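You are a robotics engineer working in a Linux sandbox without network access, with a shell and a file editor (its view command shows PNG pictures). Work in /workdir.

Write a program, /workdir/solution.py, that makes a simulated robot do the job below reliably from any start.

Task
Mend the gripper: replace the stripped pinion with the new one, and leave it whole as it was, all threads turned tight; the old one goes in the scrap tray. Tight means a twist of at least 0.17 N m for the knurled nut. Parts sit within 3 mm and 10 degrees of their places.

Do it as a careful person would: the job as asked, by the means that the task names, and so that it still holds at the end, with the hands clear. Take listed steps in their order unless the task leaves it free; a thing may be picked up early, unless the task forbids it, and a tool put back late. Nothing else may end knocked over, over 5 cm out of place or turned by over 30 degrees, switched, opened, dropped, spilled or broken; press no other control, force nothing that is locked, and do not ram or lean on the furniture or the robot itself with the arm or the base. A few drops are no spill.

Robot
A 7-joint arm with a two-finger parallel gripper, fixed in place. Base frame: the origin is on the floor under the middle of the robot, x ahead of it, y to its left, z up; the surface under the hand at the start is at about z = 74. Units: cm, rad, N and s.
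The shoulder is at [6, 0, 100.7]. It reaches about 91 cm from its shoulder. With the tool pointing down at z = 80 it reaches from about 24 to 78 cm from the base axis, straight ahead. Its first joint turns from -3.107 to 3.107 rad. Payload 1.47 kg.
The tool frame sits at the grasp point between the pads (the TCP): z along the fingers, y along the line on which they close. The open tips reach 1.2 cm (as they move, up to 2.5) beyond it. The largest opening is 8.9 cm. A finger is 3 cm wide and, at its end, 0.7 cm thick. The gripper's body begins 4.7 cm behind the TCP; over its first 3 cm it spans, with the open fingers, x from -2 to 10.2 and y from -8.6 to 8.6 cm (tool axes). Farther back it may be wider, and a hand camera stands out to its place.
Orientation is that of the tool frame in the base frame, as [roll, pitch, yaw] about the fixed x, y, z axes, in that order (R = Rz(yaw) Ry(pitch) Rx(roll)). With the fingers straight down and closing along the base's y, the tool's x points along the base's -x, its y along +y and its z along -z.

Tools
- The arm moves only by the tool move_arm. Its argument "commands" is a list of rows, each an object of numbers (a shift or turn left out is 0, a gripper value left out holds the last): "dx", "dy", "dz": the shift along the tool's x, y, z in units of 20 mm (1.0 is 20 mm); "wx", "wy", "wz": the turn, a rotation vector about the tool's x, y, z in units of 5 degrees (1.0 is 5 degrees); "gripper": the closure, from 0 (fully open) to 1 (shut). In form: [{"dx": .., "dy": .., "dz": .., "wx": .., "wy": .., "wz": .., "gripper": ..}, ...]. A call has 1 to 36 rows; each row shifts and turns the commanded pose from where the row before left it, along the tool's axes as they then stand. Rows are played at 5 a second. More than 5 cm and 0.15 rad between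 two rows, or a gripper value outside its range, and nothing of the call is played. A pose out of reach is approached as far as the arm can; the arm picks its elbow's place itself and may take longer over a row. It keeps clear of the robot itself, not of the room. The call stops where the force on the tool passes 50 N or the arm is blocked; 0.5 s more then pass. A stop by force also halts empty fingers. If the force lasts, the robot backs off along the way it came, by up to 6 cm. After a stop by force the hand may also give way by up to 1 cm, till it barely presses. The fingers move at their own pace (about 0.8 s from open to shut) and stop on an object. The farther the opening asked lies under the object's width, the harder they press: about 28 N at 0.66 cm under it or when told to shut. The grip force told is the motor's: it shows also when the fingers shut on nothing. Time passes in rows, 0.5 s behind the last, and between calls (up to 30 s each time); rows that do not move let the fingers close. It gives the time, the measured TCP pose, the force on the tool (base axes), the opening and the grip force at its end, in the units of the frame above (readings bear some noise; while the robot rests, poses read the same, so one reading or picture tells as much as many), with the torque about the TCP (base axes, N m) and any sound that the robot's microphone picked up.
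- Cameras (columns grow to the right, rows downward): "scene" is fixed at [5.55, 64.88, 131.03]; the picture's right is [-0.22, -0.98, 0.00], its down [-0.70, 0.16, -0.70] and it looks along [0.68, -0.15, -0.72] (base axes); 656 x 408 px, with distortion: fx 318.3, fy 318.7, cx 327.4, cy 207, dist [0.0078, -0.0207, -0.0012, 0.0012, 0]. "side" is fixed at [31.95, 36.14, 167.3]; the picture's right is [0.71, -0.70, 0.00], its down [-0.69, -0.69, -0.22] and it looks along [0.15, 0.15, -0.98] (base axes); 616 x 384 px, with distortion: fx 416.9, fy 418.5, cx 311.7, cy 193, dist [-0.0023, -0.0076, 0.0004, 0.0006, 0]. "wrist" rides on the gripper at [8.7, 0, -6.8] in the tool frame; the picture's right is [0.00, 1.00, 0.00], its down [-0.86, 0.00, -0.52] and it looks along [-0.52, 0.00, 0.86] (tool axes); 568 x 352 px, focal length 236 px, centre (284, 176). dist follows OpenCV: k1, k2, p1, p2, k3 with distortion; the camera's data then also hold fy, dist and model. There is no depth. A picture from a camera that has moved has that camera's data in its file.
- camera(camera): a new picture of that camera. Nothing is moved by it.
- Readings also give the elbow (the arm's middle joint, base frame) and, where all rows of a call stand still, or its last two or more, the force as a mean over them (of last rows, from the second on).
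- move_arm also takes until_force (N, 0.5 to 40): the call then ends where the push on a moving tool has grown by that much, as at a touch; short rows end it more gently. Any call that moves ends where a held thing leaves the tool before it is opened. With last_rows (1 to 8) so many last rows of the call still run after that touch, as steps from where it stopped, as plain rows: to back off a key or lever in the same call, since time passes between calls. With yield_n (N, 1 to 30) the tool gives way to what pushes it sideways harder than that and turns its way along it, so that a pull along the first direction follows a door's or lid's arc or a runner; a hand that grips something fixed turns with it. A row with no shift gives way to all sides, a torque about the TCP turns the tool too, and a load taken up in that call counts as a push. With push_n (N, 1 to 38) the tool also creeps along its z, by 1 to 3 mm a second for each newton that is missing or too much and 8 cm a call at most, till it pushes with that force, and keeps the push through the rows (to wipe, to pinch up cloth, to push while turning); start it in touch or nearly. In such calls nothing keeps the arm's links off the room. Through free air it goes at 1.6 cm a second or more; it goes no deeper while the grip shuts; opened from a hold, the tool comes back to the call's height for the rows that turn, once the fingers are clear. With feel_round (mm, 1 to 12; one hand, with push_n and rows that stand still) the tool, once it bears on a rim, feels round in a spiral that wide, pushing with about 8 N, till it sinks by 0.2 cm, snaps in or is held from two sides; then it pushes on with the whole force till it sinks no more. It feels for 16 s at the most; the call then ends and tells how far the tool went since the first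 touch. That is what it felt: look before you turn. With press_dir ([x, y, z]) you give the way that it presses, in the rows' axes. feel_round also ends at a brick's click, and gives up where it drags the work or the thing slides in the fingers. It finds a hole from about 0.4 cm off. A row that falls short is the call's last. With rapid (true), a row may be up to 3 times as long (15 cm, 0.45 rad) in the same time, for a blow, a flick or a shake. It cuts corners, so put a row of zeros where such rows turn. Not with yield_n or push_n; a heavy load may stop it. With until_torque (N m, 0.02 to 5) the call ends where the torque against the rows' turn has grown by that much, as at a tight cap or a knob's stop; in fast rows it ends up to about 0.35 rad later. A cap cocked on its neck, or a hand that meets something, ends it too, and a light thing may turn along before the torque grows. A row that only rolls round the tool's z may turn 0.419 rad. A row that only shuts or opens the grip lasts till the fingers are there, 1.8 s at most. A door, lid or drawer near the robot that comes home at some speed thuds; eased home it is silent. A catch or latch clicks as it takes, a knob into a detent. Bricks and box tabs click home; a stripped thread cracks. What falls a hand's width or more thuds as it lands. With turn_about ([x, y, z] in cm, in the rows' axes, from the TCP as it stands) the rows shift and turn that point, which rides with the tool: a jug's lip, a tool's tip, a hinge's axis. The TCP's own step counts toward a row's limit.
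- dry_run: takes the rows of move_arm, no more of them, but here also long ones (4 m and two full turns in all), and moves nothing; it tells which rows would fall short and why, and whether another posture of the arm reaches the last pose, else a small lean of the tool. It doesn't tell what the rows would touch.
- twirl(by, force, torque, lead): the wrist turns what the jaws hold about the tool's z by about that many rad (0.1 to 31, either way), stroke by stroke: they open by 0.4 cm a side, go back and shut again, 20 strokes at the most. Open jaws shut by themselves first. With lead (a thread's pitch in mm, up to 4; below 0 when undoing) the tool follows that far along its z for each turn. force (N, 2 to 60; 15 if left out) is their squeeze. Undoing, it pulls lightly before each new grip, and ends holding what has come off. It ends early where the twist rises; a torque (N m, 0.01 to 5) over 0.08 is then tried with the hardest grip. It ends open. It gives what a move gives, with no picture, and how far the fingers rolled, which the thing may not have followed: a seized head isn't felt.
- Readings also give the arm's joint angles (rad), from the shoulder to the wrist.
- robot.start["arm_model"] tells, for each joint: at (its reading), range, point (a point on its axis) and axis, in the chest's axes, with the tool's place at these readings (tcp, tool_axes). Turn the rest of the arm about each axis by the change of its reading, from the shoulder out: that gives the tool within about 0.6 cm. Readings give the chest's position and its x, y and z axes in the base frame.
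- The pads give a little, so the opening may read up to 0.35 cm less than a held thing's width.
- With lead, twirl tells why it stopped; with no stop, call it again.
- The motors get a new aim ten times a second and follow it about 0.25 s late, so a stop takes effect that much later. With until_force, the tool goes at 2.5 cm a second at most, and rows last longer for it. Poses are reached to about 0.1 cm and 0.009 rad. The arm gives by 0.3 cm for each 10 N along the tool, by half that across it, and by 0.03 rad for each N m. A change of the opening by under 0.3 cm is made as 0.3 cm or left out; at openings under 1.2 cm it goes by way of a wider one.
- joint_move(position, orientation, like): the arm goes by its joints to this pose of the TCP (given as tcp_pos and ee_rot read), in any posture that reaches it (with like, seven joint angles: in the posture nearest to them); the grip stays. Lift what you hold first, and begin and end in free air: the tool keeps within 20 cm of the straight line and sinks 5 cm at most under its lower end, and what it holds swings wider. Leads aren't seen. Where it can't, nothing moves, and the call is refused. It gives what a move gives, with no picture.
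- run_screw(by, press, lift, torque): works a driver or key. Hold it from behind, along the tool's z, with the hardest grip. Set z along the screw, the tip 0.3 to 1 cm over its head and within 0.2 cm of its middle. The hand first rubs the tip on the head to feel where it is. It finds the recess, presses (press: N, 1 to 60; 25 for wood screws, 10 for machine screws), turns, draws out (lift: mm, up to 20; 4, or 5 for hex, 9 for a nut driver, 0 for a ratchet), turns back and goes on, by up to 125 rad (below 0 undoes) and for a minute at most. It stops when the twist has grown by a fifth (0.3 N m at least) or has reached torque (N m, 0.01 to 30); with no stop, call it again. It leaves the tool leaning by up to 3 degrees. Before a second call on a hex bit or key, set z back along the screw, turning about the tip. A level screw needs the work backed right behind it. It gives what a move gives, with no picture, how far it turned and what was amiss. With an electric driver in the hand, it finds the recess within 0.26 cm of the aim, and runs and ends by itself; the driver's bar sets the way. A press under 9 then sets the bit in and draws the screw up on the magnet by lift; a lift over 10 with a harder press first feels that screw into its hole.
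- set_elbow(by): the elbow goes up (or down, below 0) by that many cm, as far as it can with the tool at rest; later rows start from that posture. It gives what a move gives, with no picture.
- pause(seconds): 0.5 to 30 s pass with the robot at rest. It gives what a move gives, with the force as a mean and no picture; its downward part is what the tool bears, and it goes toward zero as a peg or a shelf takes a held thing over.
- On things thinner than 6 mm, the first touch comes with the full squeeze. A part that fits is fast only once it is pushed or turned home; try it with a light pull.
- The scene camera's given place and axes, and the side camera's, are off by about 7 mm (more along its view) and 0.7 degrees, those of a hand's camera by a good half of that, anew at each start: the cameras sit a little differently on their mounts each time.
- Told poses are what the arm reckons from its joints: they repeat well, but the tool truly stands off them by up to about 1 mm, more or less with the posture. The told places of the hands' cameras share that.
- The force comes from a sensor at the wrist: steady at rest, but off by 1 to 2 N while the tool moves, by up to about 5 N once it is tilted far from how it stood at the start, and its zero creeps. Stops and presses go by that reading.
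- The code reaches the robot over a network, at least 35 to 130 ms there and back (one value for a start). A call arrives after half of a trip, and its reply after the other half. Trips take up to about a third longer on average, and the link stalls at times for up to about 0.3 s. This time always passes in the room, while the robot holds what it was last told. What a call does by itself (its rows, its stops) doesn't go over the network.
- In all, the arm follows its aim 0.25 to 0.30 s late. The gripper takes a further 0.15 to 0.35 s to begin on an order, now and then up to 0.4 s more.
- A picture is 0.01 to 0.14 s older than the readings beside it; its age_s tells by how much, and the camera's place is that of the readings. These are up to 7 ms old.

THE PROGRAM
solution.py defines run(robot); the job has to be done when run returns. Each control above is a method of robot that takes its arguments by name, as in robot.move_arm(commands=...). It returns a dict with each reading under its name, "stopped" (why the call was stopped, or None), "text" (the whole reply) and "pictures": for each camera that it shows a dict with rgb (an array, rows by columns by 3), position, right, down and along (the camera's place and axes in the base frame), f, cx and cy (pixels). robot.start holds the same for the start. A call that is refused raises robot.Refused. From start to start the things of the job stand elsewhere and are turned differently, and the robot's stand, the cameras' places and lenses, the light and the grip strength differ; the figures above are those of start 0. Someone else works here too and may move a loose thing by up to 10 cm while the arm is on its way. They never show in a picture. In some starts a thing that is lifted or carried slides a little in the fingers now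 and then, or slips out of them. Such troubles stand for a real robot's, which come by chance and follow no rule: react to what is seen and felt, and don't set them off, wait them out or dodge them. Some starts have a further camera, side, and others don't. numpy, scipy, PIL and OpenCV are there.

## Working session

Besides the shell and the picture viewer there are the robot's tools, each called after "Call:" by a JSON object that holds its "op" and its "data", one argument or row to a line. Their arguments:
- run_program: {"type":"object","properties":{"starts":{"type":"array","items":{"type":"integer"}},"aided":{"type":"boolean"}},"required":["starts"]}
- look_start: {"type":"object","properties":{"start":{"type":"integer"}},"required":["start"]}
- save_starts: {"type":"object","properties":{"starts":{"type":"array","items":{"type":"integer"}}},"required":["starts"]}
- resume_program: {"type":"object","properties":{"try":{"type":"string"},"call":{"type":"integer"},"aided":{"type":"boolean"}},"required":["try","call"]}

Start 0 reads:
clock: 0.0
tcp_pos: [42.79, 27.32, 101.54]
ee_rot: [3.141, 0.0, 3.142]
contact_force: [0.0, 0.0, 0.0]
torque: [0.0, 0.0, 0.0]
gripper_width: 8.87
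grasp_force: 0.0
joint angles: [0.632, -0.065, 0.005, 1.974, 0.0, 1.232, -2.503]
elbow: [8.7, 2.0, 130.3]
chest position: [-0.02, 0.0, 100.7]
chest axes: [[1.0, 0.0, 0.0], [0.0, 1.0, 0.0], [0.0, 0.0, 1.0]]
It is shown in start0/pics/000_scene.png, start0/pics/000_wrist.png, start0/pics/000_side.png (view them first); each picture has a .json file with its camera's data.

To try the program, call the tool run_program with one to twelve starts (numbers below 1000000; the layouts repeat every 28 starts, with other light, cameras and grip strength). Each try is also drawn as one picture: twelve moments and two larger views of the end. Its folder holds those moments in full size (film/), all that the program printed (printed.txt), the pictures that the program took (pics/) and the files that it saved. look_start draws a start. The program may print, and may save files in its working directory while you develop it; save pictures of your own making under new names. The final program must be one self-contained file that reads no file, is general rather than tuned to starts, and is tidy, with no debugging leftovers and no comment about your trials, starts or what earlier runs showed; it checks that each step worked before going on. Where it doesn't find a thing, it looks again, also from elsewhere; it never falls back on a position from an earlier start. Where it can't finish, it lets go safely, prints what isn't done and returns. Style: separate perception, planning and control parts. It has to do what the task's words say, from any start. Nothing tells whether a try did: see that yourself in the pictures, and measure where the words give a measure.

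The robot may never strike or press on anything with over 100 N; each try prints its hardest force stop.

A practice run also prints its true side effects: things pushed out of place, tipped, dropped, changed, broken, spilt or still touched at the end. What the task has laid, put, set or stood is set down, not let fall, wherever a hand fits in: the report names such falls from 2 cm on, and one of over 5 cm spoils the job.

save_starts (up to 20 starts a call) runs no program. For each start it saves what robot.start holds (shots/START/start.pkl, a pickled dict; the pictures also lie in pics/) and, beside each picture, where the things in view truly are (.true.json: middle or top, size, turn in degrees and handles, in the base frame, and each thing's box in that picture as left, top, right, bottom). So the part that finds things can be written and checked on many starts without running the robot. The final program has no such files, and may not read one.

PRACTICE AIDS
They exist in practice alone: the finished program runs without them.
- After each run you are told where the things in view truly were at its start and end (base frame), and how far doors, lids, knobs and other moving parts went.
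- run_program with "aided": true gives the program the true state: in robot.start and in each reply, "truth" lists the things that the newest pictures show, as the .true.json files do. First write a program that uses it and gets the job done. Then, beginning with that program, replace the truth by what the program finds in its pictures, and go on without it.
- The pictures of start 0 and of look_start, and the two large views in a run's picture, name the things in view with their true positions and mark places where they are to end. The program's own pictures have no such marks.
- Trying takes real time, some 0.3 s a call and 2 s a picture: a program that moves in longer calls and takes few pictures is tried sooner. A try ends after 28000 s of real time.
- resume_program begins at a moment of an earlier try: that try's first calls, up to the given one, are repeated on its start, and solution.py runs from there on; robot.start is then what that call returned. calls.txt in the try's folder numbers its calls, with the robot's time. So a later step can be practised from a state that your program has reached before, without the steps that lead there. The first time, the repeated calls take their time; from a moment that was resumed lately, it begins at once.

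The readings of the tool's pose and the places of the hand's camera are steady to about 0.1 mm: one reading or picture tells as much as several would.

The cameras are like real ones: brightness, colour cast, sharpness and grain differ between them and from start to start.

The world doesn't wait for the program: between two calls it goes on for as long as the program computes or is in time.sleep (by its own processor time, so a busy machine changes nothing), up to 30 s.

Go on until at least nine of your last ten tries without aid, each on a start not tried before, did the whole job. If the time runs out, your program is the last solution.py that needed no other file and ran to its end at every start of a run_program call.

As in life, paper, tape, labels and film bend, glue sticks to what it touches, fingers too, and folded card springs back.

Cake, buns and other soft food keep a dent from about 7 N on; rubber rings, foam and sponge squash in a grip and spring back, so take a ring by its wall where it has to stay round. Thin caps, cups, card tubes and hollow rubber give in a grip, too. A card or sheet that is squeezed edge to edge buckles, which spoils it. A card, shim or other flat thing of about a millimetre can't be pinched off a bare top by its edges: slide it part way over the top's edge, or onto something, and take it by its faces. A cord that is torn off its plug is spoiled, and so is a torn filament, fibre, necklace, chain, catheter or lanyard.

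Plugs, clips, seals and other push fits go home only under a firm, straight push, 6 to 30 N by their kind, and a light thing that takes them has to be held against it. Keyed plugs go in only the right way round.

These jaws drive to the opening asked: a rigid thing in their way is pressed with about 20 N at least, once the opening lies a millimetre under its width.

```bash
cd /workdir; ls -laR . | head -50; for f in start0/pics/*.json; do echo $f; cat $f; echo; done; nproc; free -g; python3 -V
```

```text
.:
total 16
drwxr-xr-x  4 agent agent 4096 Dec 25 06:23 .
drwxr-xr-x 22 root  root  4096 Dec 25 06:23 ..
drwxr-xr-x  2 agent agent 4096 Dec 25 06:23 pics
drwxr-xr-x  3 agent agent 4096 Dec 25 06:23 start0

./pics:
total 8
drwxr-xr-x 2 agent agent 4096 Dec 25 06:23 .
drwxr-xr-x 4 agent agent 4096 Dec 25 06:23 ..

./start0:
total 12
drwxr-xr-x 3 agent agent 4096 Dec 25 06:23 .
drwxr-xr-x 4 agent agent 4096 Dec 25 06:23 ..
drwxr-xr-x 2 agent agent 4096 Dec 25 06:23 pics

./start0/pics:
total 1064
drwxr-xr-x 2 agent agent   4096 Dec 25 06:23 .
drwxr-xr-x 3 agent agent   4096 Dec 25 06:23 ..
-rw-r--r-- 1 agent agent    275 Jan  1  1970 000_scene.json
-rw-r--r-- 1 agent agent 443630 Jan  1  1970 000_scene.png
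-rw-r--r-- 1 agent agent    274 Jan  1  1970 000_side.json
-rw-r--r-- 1 agent agent 339317 Jan  1  1970 000_side.png
-rw-r--r-- 1 agent agent    194 Jan  1  1970 000_wrist.json
-rw-r--r-- 1 agent agent 282304 Jan  1  1970 000_wrist.png
start0/pics/000_scene.json
{"position": [5.55, 64.88, 131.03], "right": [-0.2198, -0.9756, 0.0], "down": [-0.7007, 0.1579, -0.6957], "along": [0.6787, -0.1529, -0.7183], "f": 318.3, "cx": 327.4, "cy": 207.0, "fy": 318.7, "dist": [0.0078, -0.0207, -0.0012, 0.0012, 0], "model": "radial", "age_s": 0.105}
start0/pics/000_side.json
{"position": [31.95, 36.14, 167.3], "right": [0.7098, -0.7044, 0.0], "down": [-0.6877, -0.6929, -0.2165], "along": [0.1525, 0.1536, -0.9763], "f": 416.9, "cx": 311.7, "cy": 193.0, "fy": 418.5, "dist": [-0.0023, -0.0076, 0.0004, 0.0006, 0], "model": "radial", "age_s": 0.107}
start0/pics/000_wrist.json
{"position": [34.21, 27.35, 108.25], "right": [0.0019, 1.0, -0.0006], "down": [0.8565, -0.0013, 0.5161], "along": [0.5161, -0.0014, -0.8565], "f": 236.2, "cx": 284.0, "cy": 176.0, "age_s": 0.05}
2
               total        used        free      shared  buff/cache   available
Mem:               3           0           3           0           0           3
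Swap:              0           0           0
Python 3.13.15
```

View /workdir/start0/pics/000_scene.png

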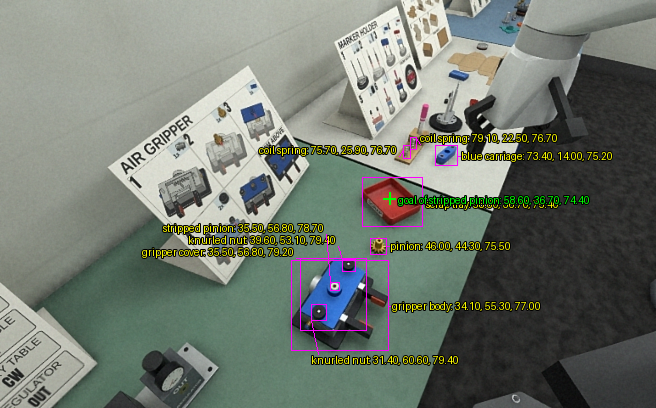

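View /workdir/start0/pics/000_wrist.png

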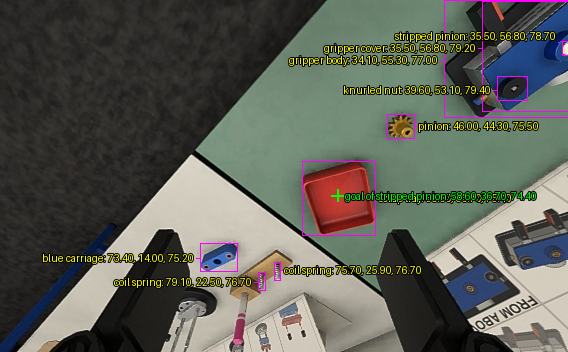

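View /workdir/start0/pics/000_side.png

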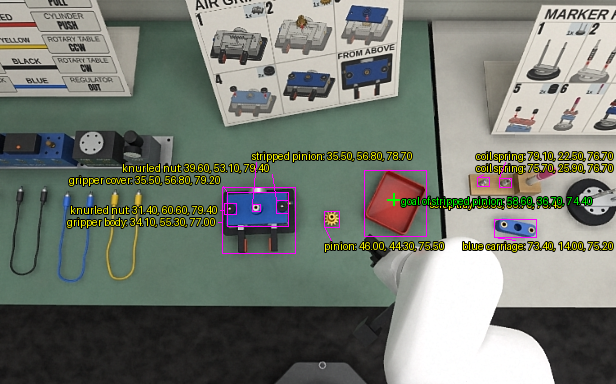

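Call:
{"op": "save_starts", "data": {
  "starts": [0,1,2,3,4,5,6,7,8,9,10,11,12,13,14,15,16,17,18,19]
}}

```text
shots/0: start.pkl, pics/000_scene.true.json, pics/000_wrist.true.json, pics/000_side.true.json
shots/1: start.pkl, pics/000_scene.true.json, pics/000_wrist.true.json, pics/000_side.true.json
shots/2: start.pkl, pics/000_scene.true.json, pics/000_wrist.true.json, pics/000_side.true.json
shots/3: start.pkl, pics/000_scene.true.json, pics/000_wrist.true.json, pics/000_side.true.json
shots/4: start.pkl, pics/000_scene.true.json, pics/000_wrist.true.json, pics/000_side.true.json
shots/5: start.pkl, pics/000_scene.true.json, pics/000_wrist.true.json, pics/000_side.true.json
shots/6: start.pkl, pics/000_scene.true.json, pics/000_wrist.true.json, pics/000_side.true.json
shots/7: start.pkl, pics/000_scene.true.json, pics/000_wrist.true.json, pics/000_side.true.json
shots/8: start.pkl, pics/000_scene.true.json, pics/000_wrist.true.json, pics/000_side.true.json
shots/9: start.pkl, pics/000_scene.true.json, pics/000_wrist.true.json, pics/000_side.true.json
shots/10: start.pkl, pics/000_scene.true.json, pics/000_wrist.true.json, pics/000_side.true.json
shots/11: start.pkl, pics/000_scene.true.json, pics/000_wrist.true.json, pics/000_side.true.json
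shots/12: start.pkl, pics/000_scene.true.json, pics/000_wrist.true.json, pics/000_side.true.json
shots/13: start.pkl, pics/000_scene.true.json, pics/000_wrist.true.json, pics/000_side.true.json
shots/14: start.pkl, pics/000_scene.true.json, pics/000_wrist.true.json, pics/000_side.true.json
shots/15: start.pkl, pics/000_scene.true.json, pics/000_wrist.true.json, pics/000_side.true.json
shots/16: start.pkl, pics/000_scene.true.json, pics/000_wrist.true.json, pics/000_side.true.json
shots/17: start.pkl, pics/000_scene.true.json, pics/000_wrist.true.json, pics/000_side.true.json
shots/18: start.pkl, pics/000_scene.true.json, pics/000_wrist.true.json, pics/000_side.true.json
shots/19: start.pkl, pics/000_scene.true.json, pics/000_wrist.true.json, pics/000_side.true.json
```

Call:
{"op": "save_starts", "data": {
  "starts": [20,21,22,23,24,25,26,27]
}}

```text
shots/20: start.pkl, pics/000_scene.true.json, pics/000_wrist.true.json, pics/000_side.true.json
shots/21: start.pkl, pics/000_scene.true.json, pics/000_wrist.true.json, pics/000_side.true.json
shots/22: start.pkl, pics/000_scene.true.json, pics/000_wrist.true.json, pics/000_side.true.json
shots/23: start.pkl, pics/000_scene.true.json, pics/000_wrist.true.json, pics/000_side.true.json
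shots/24: start.pkl, pics/000_scene.true.json, pics/000_wrist.true.json, pics/000_side.true.json
shots/25: start.pkl, pics/000_scene.true.json, pics/000_wrist.true.json, pics/000_side.true.json
shots/26: start.pkl, pics/000_scene.true.json, pics/000_wrist.true.json, pics/000_side.true.json
shots/27: start.pkl, pics/000_scene.true.json, pics/000_wrist.true.json, pics/000_side.true.json
```

```bash
cd /workdir; ls shots/0 shots/0/pics; cat shots/0/pics/000_side.true.json; echo; python3 -c "
import pickle
d=pickle.load(open('shots/0/start.pkl','rb'))
for k,v in d.items():
    if k=='pictures':
        for c,p in v.items():
            print(c,{a:(b.shape if a=='rgb' else b) for a,b in p.items()})
    else: print(k,repr(v))
"; pip list 2>/dev/null
```

```text
shots/0:
pics
start.pkl

shots/0/pics:
000_scene.json
000_scene.png
000_scene.true.json
000_side.json
000_side.png
000_side.true.json
000_wrist.json
000_wrist.png
000_wrist.true.json
{"time_s": 0.0, "things": [{"name": "gripper body", "centre": [34.1, 55.3, 77.0], "size": [16.0, 14.2, 6.1], "yaw": -42.0, "tilt": 0, "foot_top_z": [74.0, 80.1], "box": [222, 187, 295, 253]}, {"name": "pinion", "centre": [46.0, 44.3, 75.5], "size": [3.4, 3.4, 3.0], "yaw": -44.0, "tilt": 0, "foot_top_z": [74.0, 77.0], "box": [324, 211, 339, 227]}, {"name": "gripper cover", "centre": [35.5, 56.8, 79.2], "size": [13.2, 6.8, 1.8], "yaw": -42.0, "tilt": 0, "foot_top_z": [78.3, 80.1], "box": [227, 192, 288, 226]}, {"name": "knurled nut", "centre": [31.4, 60.6, 79.4], "size": [2.4, 2.4, 1.5], "yaw": -42.0, "tilt": 0, "foot_top_z": [78.7, 80.2], "box": [224, 203, 236, 214]}, {"name": "knurled nut", "centre": [39.6, 53.1, 79.4], "size": [2.4, 2.4, 1.5], "yaw": -42.0, "tilt": 0, "foot_top_z": [78.7, 80.2], "box": [276, 200, 288, 213]}, {"name": "stripped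 pinion", "centre": [35.5, 56.8, 78.7], "size": [3.4, 3.4, 3.0], "yaw": -42.0, "tilt": 0, "foot_top_z": [77.2, 80.2], "box": [252, 204, 260, 211]}, {"name": "scrap tray", "top": [58.6, 36.7, 74.4], "size": [11.2, 9.2], "yaw": -162.0}, {"name": "scrap tray", "centre": [58.6, 36.7, 75.4], "size": [12.0, 10.0, 2.8], "yaw": -162.0, "tilt": 0, "foot_top_z": [74.0, 76.8], "box": [364, 170, 426, 236]}, {"name": "coil spring", "centre": [75.7, 25.9, 76.7], "size": [1.3, 1.2, 3.6], "yaw": -45.0, "tilt": 0, "foot_top_z": [74.9, 78.5], "box": [477, 177, 489, 186]}, {"name": "blue carriage", "centre": [73.4, 14.0, 75.2], "size": [8.0, 2.6, 2.4], "yaw": -57.0, "tilt": 0, "foot_top_z": [74.0, 76.4], "box": [494, 219, 536, 237]}, {"name": "coil spring", "centre": [79.1, 22.5, 76.7], "size": [1.3, 1.2, 3.6], "yaw": -45.0, "tilt": 0, "foot_top_z": [74.9, 78.5], "box": [499, 178, 511, 187]}]}
stopped None
text 'clock: 0.0\ntcp_pos: [42.79, 27.32, 101.54]\nee_rot: [3.141, 0.0, 3.142]\ncontact_force: [0.0, 0.0, 0.0]\ntorque: [0.0, 0.0, 0.0]\ngripper_width: 8.87\ngrasp_force: 0.0\njoint angles: [0.632, -0.065, 0.005, 1.974, 0.0, 1.232, -2.503]\nelbow: [8.7, 2.0, 130.3]\nchest position: [-0.02, 0.0, 100.7]\nchest axes: [[1.0, 0.0, 0.0], [0.0, 1.0, 0.0], [0.0, 0.0, 1.0]]'
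clock 0.0
tcp_pos [42.79, 27.32, 101.54]
ee_rot [3.141, 0.0, 3.142]
contact_force [0.0, 0.0, 0.0]
torque [0.0, 0.0, 0.0]
gripper_width 8.87
grasp_force 0.0
joint angles [0.632, -0.065, 0.005, 1.974, 0.0, 1.232, -2.503]
elbow [8.7, 2.0, 130.3]
chest position [-0.02, 0.0, 100.7]
chest axes [[1.0, 0.0, 0.0], [0.0, 1.0, 0.0], [0.0, 0.0, 1.0]]
scene {'position': array([  5.55,  64.88, 131.03]), 'right': array([-0.2198, -0.9756,  0.    ]), 'down': array([-0.7007,  0.1579, -0.6957]), 'along': array([ 0.6787, -0.1529, -0.7183]), 'f': 318.3, 'cx': 327.4, 'cy': 207.0, 'fy': 318.7, 'dist': array([ 0.0078, -0.0207, -0.0012,  0.0012,  0.    ]), 'model': 'radial', 'age_s': 0.105, 'rgb': (408, 656, 3)}
wrist {'position': array([ 34.21,  27.35, 108.25]), 'right': array([ 1.9e-03,  1.0e+00, -6.0e-04]), 'down': array([ 0.8565, -0.0013,  0.5161]), 'along': array([ 0.5161, -0.0014, -0.8565]), 'f': 236.2, 'cx': 284.0, 'cy': 176.0, 'age_s': 0.05, 'rgb': (352, 568, 3)}
side {'position': array([ 31.95,  36.14, 167.3 ]), 'right': array([ 0.7098, -0.7044,  0.    ]), 'down': array([-0.6877, -0.6929, -0.2165]), 'along': array([ 0.1525,  0.1536, -0.9763]), 'f': 416.9, 'cx': 311.7, 'cy': 193.0, 'fy': 418.5, 'dist': array([-0.0023, -0.0076,  0.0004,  0.0006,  0.    ]), 'model': 'radial', 'age_s': 0.107, 'rgb': (384, 616, 3)}
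arm_model {'at': [0.63251, -0.06493, 0.00593, 1.97379, 0.0, 1.2329, -2.50315], 'range': [[-3.05433, 3.05433], [-2.02458, 2.05949], [-3.05433, 3.05433], [-0.05236, 3.15905], [-3.05433, 3.05433], [-1.65806, 3.10669], [-3.05433, 3.05433]], 'point': [[6.0, 0.0, 0.0], [6.0, 0.0, 0.0], [4.47, -1.12, 29.24], [8.67, 2.0, 29.58], [36.68, 22.79, 25.53], [36.68, 22.79, 25.53], [42.79, 27.31, 15.83]], 'axis': [[0.0, 0.0, 1.0], [-0.5912, 0.8065, 0.0], [-0.0523, -0.0384, 0.9979], [-0.596, 0.803, -0.0004], [0.7576, 0.5622, -0.3316], [-0.596, 0.803, -0.0003], [0.0001, -0.0003, -1.0]], 'slides': [False, False, False, False, False, False, False], 'tcp': [42.79, 27.31, 0.85], 'tool_axes': [[-1.0, 0.0, -0.0001], [0.0, 1.0, -0.0003], [0.0001, -0.0003, -1.0]]}
```

```bash
cd /workdir; python3 -c "
import pickle,json,glob,os
for s in range(28):
    d=pickle.load(open(f'shots/{s}/start.pkl','rb'))
    print('==',s,d['tcp_pos'],d['ee_rot'],d['joint angles'],list(d['pictures']), d['chest position'], d['pictures']['wrist']['f'],d['pictures']['wrist']['rgb'].shape,d['pictures']['scene']['position'])
    seen={}
    for f in sorted(glob.glob(f'shots/{s}/pics/*.true.json')):
        for t in json.load(open(f))['things']:
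            if 'centre' in t:
                seen.setdefault((t['name'],tuple(t['centre']),tuple(t['size']),t['yaw']),[]).append(os.path.basename(f)[4:6])
    for k,v in seen.items():
        if any(w in k[0] for w in ['gripper','pinion','nut','tray']): print('   ',k,v)
    print('    others',[k[0] for k in seen if not any(w in k[0] for w in ['gripper','pinion','nut','tray'])])
"; python3 -c "import cv2,scipy,numpy,PIL;print(cv2.__version__,scipy.__version__,numpy.__version__,PIL.__version__)"; python3 -c "import matplotlib"
```

```text
== 0 [42.79, 27.32, 101.54] [3.141, 0.0, 3.142] [0.632, -0.065, 0.005, 1.974, 0.0, 1.232, -2.503] ['scene', 'wrist', 'side'] [-0.02, 0.0, 100.7] 236.2 (352, 568, 3) [  5.55  64.88 131.03]
    ('gripper body', (34.1, 55.3, 77.0), (16.0, 14.2, 6.1), -42.0) ['sc', 'si', 'wr']
    ('pinion', (46.0, 44.3, 75.5), (3.4, 3.4, 3.0), -44.0) ['sc', 'si', 'wr']
    ('gripper cover', (35.5, 56.8, 79.2), (13.2, 6.8, 1.8), -42.0) ['sc', 'si', 'wr']
    ('knurled nut', (31.4, 60.6, 79.4), (2.4, 2.4, 1.5), -42.0) ['sc', 'si', 'wr']
    ('knurled nut', (39.6, 53.1, 79.4), (2.4, 2.4, 1.5), -42.0) ['sc', 'si', 'wr']
    ('stripped pinion', (35.5, 56.8, 78.7), (3.4, 3.4, 3.0), -42.0) ['sc', 'si', 'wr']
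    ('scrap tray', (58.6, 36.7, 75.4), (12.0, 10.0, 2.8), -162.0) ['sc', 'si', 'wr']
    others ['coil spring', 'blue carriage', 'coil spring']
== 1 [9.36, 35.76, 100.11] [-3.142, 0.002, 3.141] [1.459, -0.396, 0.016, 2.332, 0.005, 1.206, -1.669] ['scene', 'wrist', 'side'] [-0.0, 0.0, 100.69] 236.2 (352, 568, 3) [ 39.86  64.58 146.92]
    ('gripper body', (29.4, 60.5, 77.0), (16.0, 14.2, 6.1), -20.0) ['sc', 'si', 'wr']
    ('pinion', (54.2, 31.3, 75.5), (3.4, 3.4, 3.0), -119.0) ['sc', 'si', 'wr']
    ('gripper cover', (30.2, 62.5, 79.2), (13.2, 6.8, 1.8), -20.0) ['sc', 'si', 'wr']
    ('knurled nut', (24.9, 64.4, 79.4), (2.4, 2.4, 1.5), -20.0) ['sc', 'si', 'wr']
    ('knurled nut', (35.4, 60.5, 79.4), (2.4, 2.4, 1.5), -20.0) ['sc', 'si', 'wr']
    ('stripped pinion', (30.2, 62.5, 78.7), (3.4, 3.4, 3.0), -20.0) ['sc', 'si', 'wr']
    others []
== 2 [38.41, 13.59, 102.02] [3.141, 0.0, 3.142] [1.199, -0.564, -0.646, 2.292, -0.337, 1.332, -2.426] ['scene', 'wrist', 'side'] [0.0, 0.01, 100.71] 236.2 (352, 568, 3) [ 40.08  64.69 146.87]
    ('gripper body', (37.4, 57.1, 77.0), (16.0, 14.2, 6.1), -24.0) ['sc', 'si', 'wr']
    ('pinion', (65.0, 43.2, 75.5), (3.4, 3.4, 3.0), -53.0) ['sc', 'si', 'wr']
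    ('gripper cover', (38.2, 59.1, 79.2), (13.2, 6.8, 1.8), -24.0) ['sc', 'si', 'wr']
    ('knurled nut', (33.1, 61.3, 79.4), (2.4, 2.4, 1.5), -24.0) ['sc', 'si', 'wr']
    ('knurled nut', (43.3, 56.8, 79.4), (2.4, 2.4, 1.5), -24.0) ['sc', 'si', 'wr']
    ('stripped pinion', (38.2, 59.1, 78.7), (3.4, 3.4, 3.0), -24.0) ['sc', 'si', 'wr']
    ('scrap tray', (48.3, 34.0, 75.4), (12.0, 10.0, 2.8), 164.0) ['sc', 'si', 'wr']
    others []
== 3 [14.8, 42.8, 105.49] [-3.141, 0.0, 3.142] [1.36, -0.145, 0.009, 1.946, 0.002, 1.34, -1.775] ['scene', 'wrist', 'side'] [-0.0, -0.02, 100.7] 236.2 (352, 568, 3) [ 39.74  64.73 130.88]
4.12.0 1.16.1 2.3.5 12.3.0Traceback (most recent call last):
  File "<string>", line 10, in <module>
    seen.setdefault((t['name'],tuple(t['centre']),tuple(t['size']),t['yaw']),[]).append(os.path.basename(f)[4:6])
                                                        ~^^^^^^^^
KeyError: 'size'
Traceback (most recent call last):
  File "<string>", line 1, in <module>
    import matplotlib
ModuleNotFoundError: No module named 'matplotlib'
```

```bash
cd /workdir; python3 -c "
import pickle,json,glob,os
import numpy as np
for s in range(28):
    d=pickle.load(open(f'shots/{s}/start.pkl','rb'))
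    seen={}
    for f in sorted(glob.glob(f'shots/{s}/pics/*.true.json')):
        for t in json.load(open(f))['things']:
            if 'centre' in t:
                seen.setdefault((t['name'],tuple(t['centre']),tuple(t.get('size',())),t.get('yaw')),[]).append(os.path.basename(f)[4:6])
    print('==',s,d['tcp_pos'],list(d['pictures']),d['pictures']['scene']['position'], d['pictures']['scene']['along'])
    o=''
    for k,v in seen.items():
        if k[0] in ['gripper cover','pinion','scrap tray']: o+=f'  {k[0][-5:]} {k[1]} {k[2]} {k[3]} {\"\".join(v)};'
    print(o, sum(k[0]=='knurled nut' for k in seen),[k[0] for k in seen if not any(w in k[0] for w in ['gripper','pinion','nut','tray'])])
"
```

```text
== 0 [42.79, 27.32, 101.54] ['scene', 'wrist', 'side'] [  5.55  64.88 131.03] [ 0.6787 -0.1529 -0.7183]
  inion (46.0, 44.3, 75.5) (3.4, 3.4, 3.0) -44.0 scsiwr;  cover (35.5, 56.8, 79.2) (13.2, 6.8, 1.8) -42.0 scsiwr;   tray (58.6, 36.7, 75.4) (12.0, 10.0, 2.8) -162.0 scsiwr; 2 ['coil spring', 'blue carriage', 'coil spring']
== 1 [9.36, 35.76, 100.11] ['scene', 'wrist', 'side'] [ 39.86  64.58 146.92] [-0.176  -0.5097 -0.8422]
  inion (54.2, 31.3, 75.5) (3.4, 3.4, 3.0) -119.0 scsiwr;  cover (30.2, 62.5, 79.2) (13.2, 6.8, 1.8) -20.0 scsiwr; 2 []
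== 2 [38.41, 13.59, 102.02] ['scene', 'wrist', 'side'] [ 40.08  64.69 146.87] [ 0.1085 -0.3826 -0.9175]
  inion (65.0, 43.2, 75.5) (3.4, 3.4, 3.0) -53.0 scsiwr;  cover (38.2, 59.1, 79.2) (13.2, 6.8, 1.8) -24.0 scsiwr;   tray (48.3, 34.0, 75.4) (12.0, 10.0, 2.8) 164.0 scsiwr; 2 []
== 3 [14.8, 42.8, 105.49] ['scene', 'wrist', 'side'] [ 39.74  64.73 130.88] [-0.3095 -0.3396 -0.8882]
  inion (50.7, 34.3, 75.5) (3.4, 3.4, 3.0) -67.0 scsiwr;  cover (42.5, 53.5, 79.2) (13.2, 6.8, 1.8) -91.0 scsiwr;   tray (42.1, 25.7, 75.4) (12.0, 10.0, 2.8) -122.0 scsiwr; 2 ['yellow air line', 'yellow plug']
== 4 [40.58, 18.09, 103.51] ['scene', 'wrist', 'side'] [  5.12 -49.53 146.96] [ 0.142   0.5793 -0.8027]
  inion (73.3, 5.1, 75.5) (3.4, 3.4, 3.0) 47.0 scsiwr;  cover (49.8, 15.4, 79.2) (13.2, 6.8, 1.8) -75.0 scsiwr;   tray (60.0, -6.8, 75.4) (12.0, 10.0, 2.8) -112.0 scsiwr; 2 ['yellow air line']
== 5 [37.89, 9.99, 108.69] ['scene', 'wrist', 'side'] [  5.1   49.64 146.88] [ 0.1205 -0.4343 -0.8927]
  inion (44.0, 47.9, 75.5) (3.4, 3.4, 3.0) -104.0 scsiwr;  cover (32.0, 57.2, 79.2) (13.2, 6.8, 1.8) -43.0 scsiwr; 2 []
== 6 [30.67, 33.86, 99.46] ['scene', 'wrist', 'side'] [  5.67 -49.58 147.42] [ 0.8207  0.5201 -0.2364]
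  inion (42.0, 17.7, 75.5) (3.4, 3.4, 3.0) -76.0 scsiwr;  cover (38.3, 37.4, 79.2) (13.2, 6.8, 1.8) 9.0 scsiwr;   tray (53.7, 13.4, 75.4) (12.0, 10.0, 2.8) 152.0 scsiwr; 2 ['yellow plug', 'yellow air line']
== 7 [28.22, 28.13, 100.45] ['scene', 'wrist', 'side'] [  5.34  64.47 131.09] [ 0.4197 -0.6462 -0.6374]
  inion (62.9, 16.3, 75.5) (3.4, 3.4, 3.0) -46.0 scsiwr;  cover (46.6, 33.9, 79.2) (13.2, 6.8, 1.8) -40.0 scsiwr; 2 ['yellow air line', 'yellow plug']
== 8 [38.59, 13.35, 103.15] ['scene', 'wrist', 'side'] [  5.6   50.1  131.07] [ 0.736   0.1331 -0.6638]
  inion (44.3, 64.3, 75.5) (3.4, 3.4, 3.0) 141.0 scsiwr;  cover (31.9, 46.7, 79.2) (13.2, 6.8, 1.8) -14.0 scsiwr; 2 ['blue carriage', 'coil spring']
== 9 [43.34, 28.23, 107.45] ['scene', 'wrist', 'side'] [ 22.17  64.49 131.  ] [ 0.2094 -0.63   -0.7478]
  inion (60.2, 21.1, 75.5) (3.4, 3.4, 3.0) 173.0 scsiwr;  cover (42.3, 48.4, 79.2) (13.2, 6.8, 1.8) -58.0 scsiwr;   tray (63.0, 34.9, 75.4) (12.0, 10.0, 2.8) 130.0 scsiwr; 2 []
== 10 [39.02, 24.82, 106.79] ['scene', 'wrist', 'side'] [  5.07  64.38 131.08] [ 0.0864 -0.7591 -0.6452]
  inion (46.4, 23.3, 75.5) (3.4, 3.4, 3.0) 45.0 scsiwr;  cover (44.2, 41.7, 79.2) (13.2, 6.8, 1.8) -42.0 scsiwr;   tray (61.4, 33.1, 75.4) (12.0, 10.0, 2.8) -45.0 scsiwr; 2 []
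== 11 [23.86, 42.24, 100.45] ['scene', 'wrist', 'side'] [ 39.88  49.99 130.8 ] [-0.1434 -0.0063 -0.9896]
  inion (54.4, 45.7, 75.5) (3.4, 3.4, 3.0) 11.0 scsiwr;  cover (44.4, 54.9, 79.2) (13.2, 6.8, 1.8) -42.0 scsiwr; 2 ['yellow air line', 'yellow plug']
== 12 [16.82, 37.68, 101.03] ['scene', 'wrist', 'side'] [ 40.    64.42 131.03] [ 6.000e-04 -6.999e-01 -7.142e-01]
  inion (61.3, 23.1, 75.5) (3.4, 3.4, 3.0) -6.0 scsiwr;  cover (54.1, 39.9, 79.2) (13.2, 6.8, 1.8) -86.0 scsiwr; 2 ['yellow air line', 'yellow plug', 'blue air line', 'yellow plug']
== 13 [4.59, 42.44, 104.06] ['scene', 'wrist', 'side'] [ 39.77  49.76 146.87] [-0.272  -0.2943 -0.9162]
  inion (58.2, 50.1, 75.5) (3.4, 3.4, 3.0) 23.0 scsiwr;  cover (37.9, 50.9, 79.2) (13.2, 6.8, 1.8) -22.0 scsiwr; 2 ['yellow air line', 'blue air line', 'yellow plug', 'yellow plug']
== 14 [7.06, 48.29, 107.94] ['scene', 'wrist', 'side'] [ 39.74  49.82 146.82] [-0.3059 -0.2087 -0.9289]
  inion (60.3, 40.2, 75.5) (3.4, 3.4, 3.0) 155.0 scsiwr;  cover (44.4, 48.3, 79.2) (13.2, 6.8, 1.8) 21.0 scsiwr; 2 ['yellow air line', 'blue air line']
== 15 [37.45, 31.18, 109.55] ['scene', 'wrist', 'side'] [ 39.95  64.72 146.85] [-0.0707 -0.348  -0.9348]
  inion (62.4, 31.8, 75.5) (3.4, 3.4, 3.0) 179.0 scsiwr;  cover (51.3, 45.4, 79.2) (13.2, 6.8, 1.8) -40.0 scsiwr; 2 []
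== 16 [25.87, 35.8, 103.18] ['scene', 'wrist', 'side'] [  5.73 -64.64 147.54] [ 0.8943  0.4385 -0.0892]
  inion (58.8, 36.8, 75.5) (3.4, 3.4, 3.0) 118.0 scsiwr;  cover (49.1, 51.9, 79.2) (13.2, 6.8, 1.8) -7.0 scsiwr; 2 []
== 17 [14.53, 38.93, 99.79] ['scene', 'wrist', 'side'] [ 40.1   49.81 146.82] [ 0.1313 -0.2305 -0.9642]
  inion (49.8, 45.8, 75.5) (3.4, 3.4, 3.0) -158.0 scsiwr;  cover (39.2, 58.3, 79.2) (13.2, 6.8, 1.8) -51.0 scsiwr;   tray (38.7, 34.5, 75.4) (12.0, 10.0, 2.8) -43.0 scsiwr; 2 ['yellow air line']
== 18 [46.03, 27.08, 103.11] ['scene', 'wrist', 'side'] [ 21.85 -49.24 131.37] [-0.1736  0.9407 -0.2915]
  inion (40.9, 28.5, 75.5) (3.4, 3.4, 3.0) -56.0 scsiwr;  cover (50.0, 47.3, 79.2) (13.2, 6.8, 1.8) -8.0 scsiwr;   tray (68.4, 26.0, 75.4) (12.0, 10.0, 2.8) -45.0 scsiwr; 2 []
== 19 [45.31, 9.58, 108.87] ['scene', 'wrist', 'side'] [  5.67  64.98 131.15] [ 0.8234 -0.0178 -0.5672]
  inion (58.5, 30.7, 75.5) (3.4, 3.4, 3.0) -72.0 scsiwr;  cover (45.5, 43.4, 79.2) (13.2, 6.8, 1.8) 3.0 scsiwr;   tray (68.4, 26.0, 75.4) (12.0, 10.0, 2.8) -45.0 scsiwr; 2 []
== 20 [46.36, 26.51, 101.4] ['scene', 'wrist', 'side'] [  4.9  -49.34 147.14] [-0.1209  0.8065 -0.5787]
  inion (61.1, 39.4, 75.5) (3.4, 3.4, 3.0) 104.0 scsiwr;  cover (40.8, 45.0, 79.2) (13.2, 6.8, 1.8) -88.0 scsiwr;   tray (56.8, 20.7, 75.4) (12.0, 10.0, 2.8) 26.0 scsiwr; 2 ['coil spring']
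== 21 [41.06, 18.95, 101.33] ['scene', 'wrist', 'side'] [  5.63  64.87 147.1 ] [ 0.7689 -0.1511 -0.6213]
  inion (46.5, 17.1, 75.5) (3.4, 3.4, 3.0) 142.0 scsiwr;  cover (47.3, 42.7, 79.2) (13.2, 6.8, 1.8) -48.0 scsiwr;   tray (57.6, 25.7, 75.4) (12.0, 10.0, 2.8) 44.0 scsiwr; 2 []
== 22 [20.07, 43.27, 105.69] ['scene', 'wrist', 'side'] [ 39.7   49.96 130.85] [-0.3642 -0.0511 -0.9299]
  inion (38.5, 51.1, 75.5) (3.4, 3.4, 3.0) -156.0 scsiwr;  cover (24.7, 56.1, 79.2) (13.2, 6.8, 1.8) -46.0 scsiwr;   tray (42.6, 40.7, 75.4) (12.0, 10.0, 2.8) -48.0 scsiwr; 2 []
== 23 [44.66, 6.39, 103.78] ['scene', 'wrist', 'side'] [  5.51  49.71 131.04] [ 0.6266 -0.3584 -0.692 ]
  inion (41.7, 20.6, 75.5) (3.4, 3.4, 3.0) -180.0 scsiwr;  cover (41.5, 40.4, 79.2) (13.2, 6.8, 1.8) -68.0 scsiwr;   tray (57.8, 29.6, 75.4) (12.0, 10.0, 2.8) -45.0 scsiwr; 2 ['blue carriage', 'coil spring', 'pink marker', 'coil spring', 'peg board']
== 24 [26.59, 41.85, 106.86] ['scene', 'wrist', 'side'] [ 39.79  49.77 130.86] [-0.2507 -0.2865 -0.9247]
  inion (45.1, 30.6, 75.5) (3.4, 3.4, 3.0) -124.0 scsiwr;  cover (33.7, 44.5, 79.2) (13.2, 6.8, 1.8) -66.0 scsiwr; 2 ['yellow air line', 'yellow plug', 'yellow plug']
== 25 [40.51, 34.76, 107.82] ['scene', 'wrist', 'side'] [  5.55  65.08 147.01] [ 0.6745  0.0968 -0.7319]
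  inion (40.3, 31.0, 75.5) (3.4, 3.4, 3.0) 146.0 scsiwr;  cover (36.7, 52.8, 79.2) (13.2, 6.8, 1.8) -59.0 scsiwr;   tray (56.5, 42.6, 75.4) (12.0, 10.0, 2.8) -161.0 scsiwr; 2 []
== 26 [26.2, 26.94, 101.94] ['scene', 'wrist', 'side'] [ 39.75  49.87 130.84] [-0.3087 -0.1657 -0.9366]
  inion (51.3, 54.4, 75.5) (3.4, 3.4, 3.0) 111.0 scsiwr;  cover (31.0, 59.5, 79.2) (13.2, 6.8, 1.8) -75.0 scsiwr;   tray (44.8, 40.4, 75.4) (12.0, 10.0, 2.8) -124.0 scsiwr; 2 []
== 27 [-0.09, 48.12, 106.7] ['scene', 'wrist', 'side'] [ 21.73  64.88 146.85] [-0.3209 -0.1565 -0.9341]
  inion (48.6, 65.8, 75.5) (3.4, 3.4, 3.0) -109.0 scsiwr;  cover (35.9, 58.2, 79.2) (13.2, 6.8, 1.8) -56.0 scsiwr; 2 ['yellow air line']
```

```bash
cd /workdir; mkdir -p v; python3 -c "
import pickle,cv2,numpy as np
for cam in ['scene','wrist','side']:
  for b in range(2):
    ims=[]
    for s in range(b*14,b*14+14):
        d=pickle.load(open(f'shots/{s}/start.pkl','rb'))
        im=cv2.resize(d['pictures'][cam]['rgb'][:,:,::-1],(492,306),interpolation=cv2.INTER_AREA) if cam in d['pictures'] else np.zeros((306,492,3),np.uint8)
        im=im.copy(); cv2.putText(im,str(s),(5,25),0,0.9,(0,255,255),2)
        ims.append(im)
    ims+= [np.zeros_like(ims[0])]*2
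    cv2.imwrite(f'v/{cam}{b}.png',np.vstack([np.hstack(ims[i*4:i*4+4]) for i in range(4)]))
"
```

```text
(no output)
```

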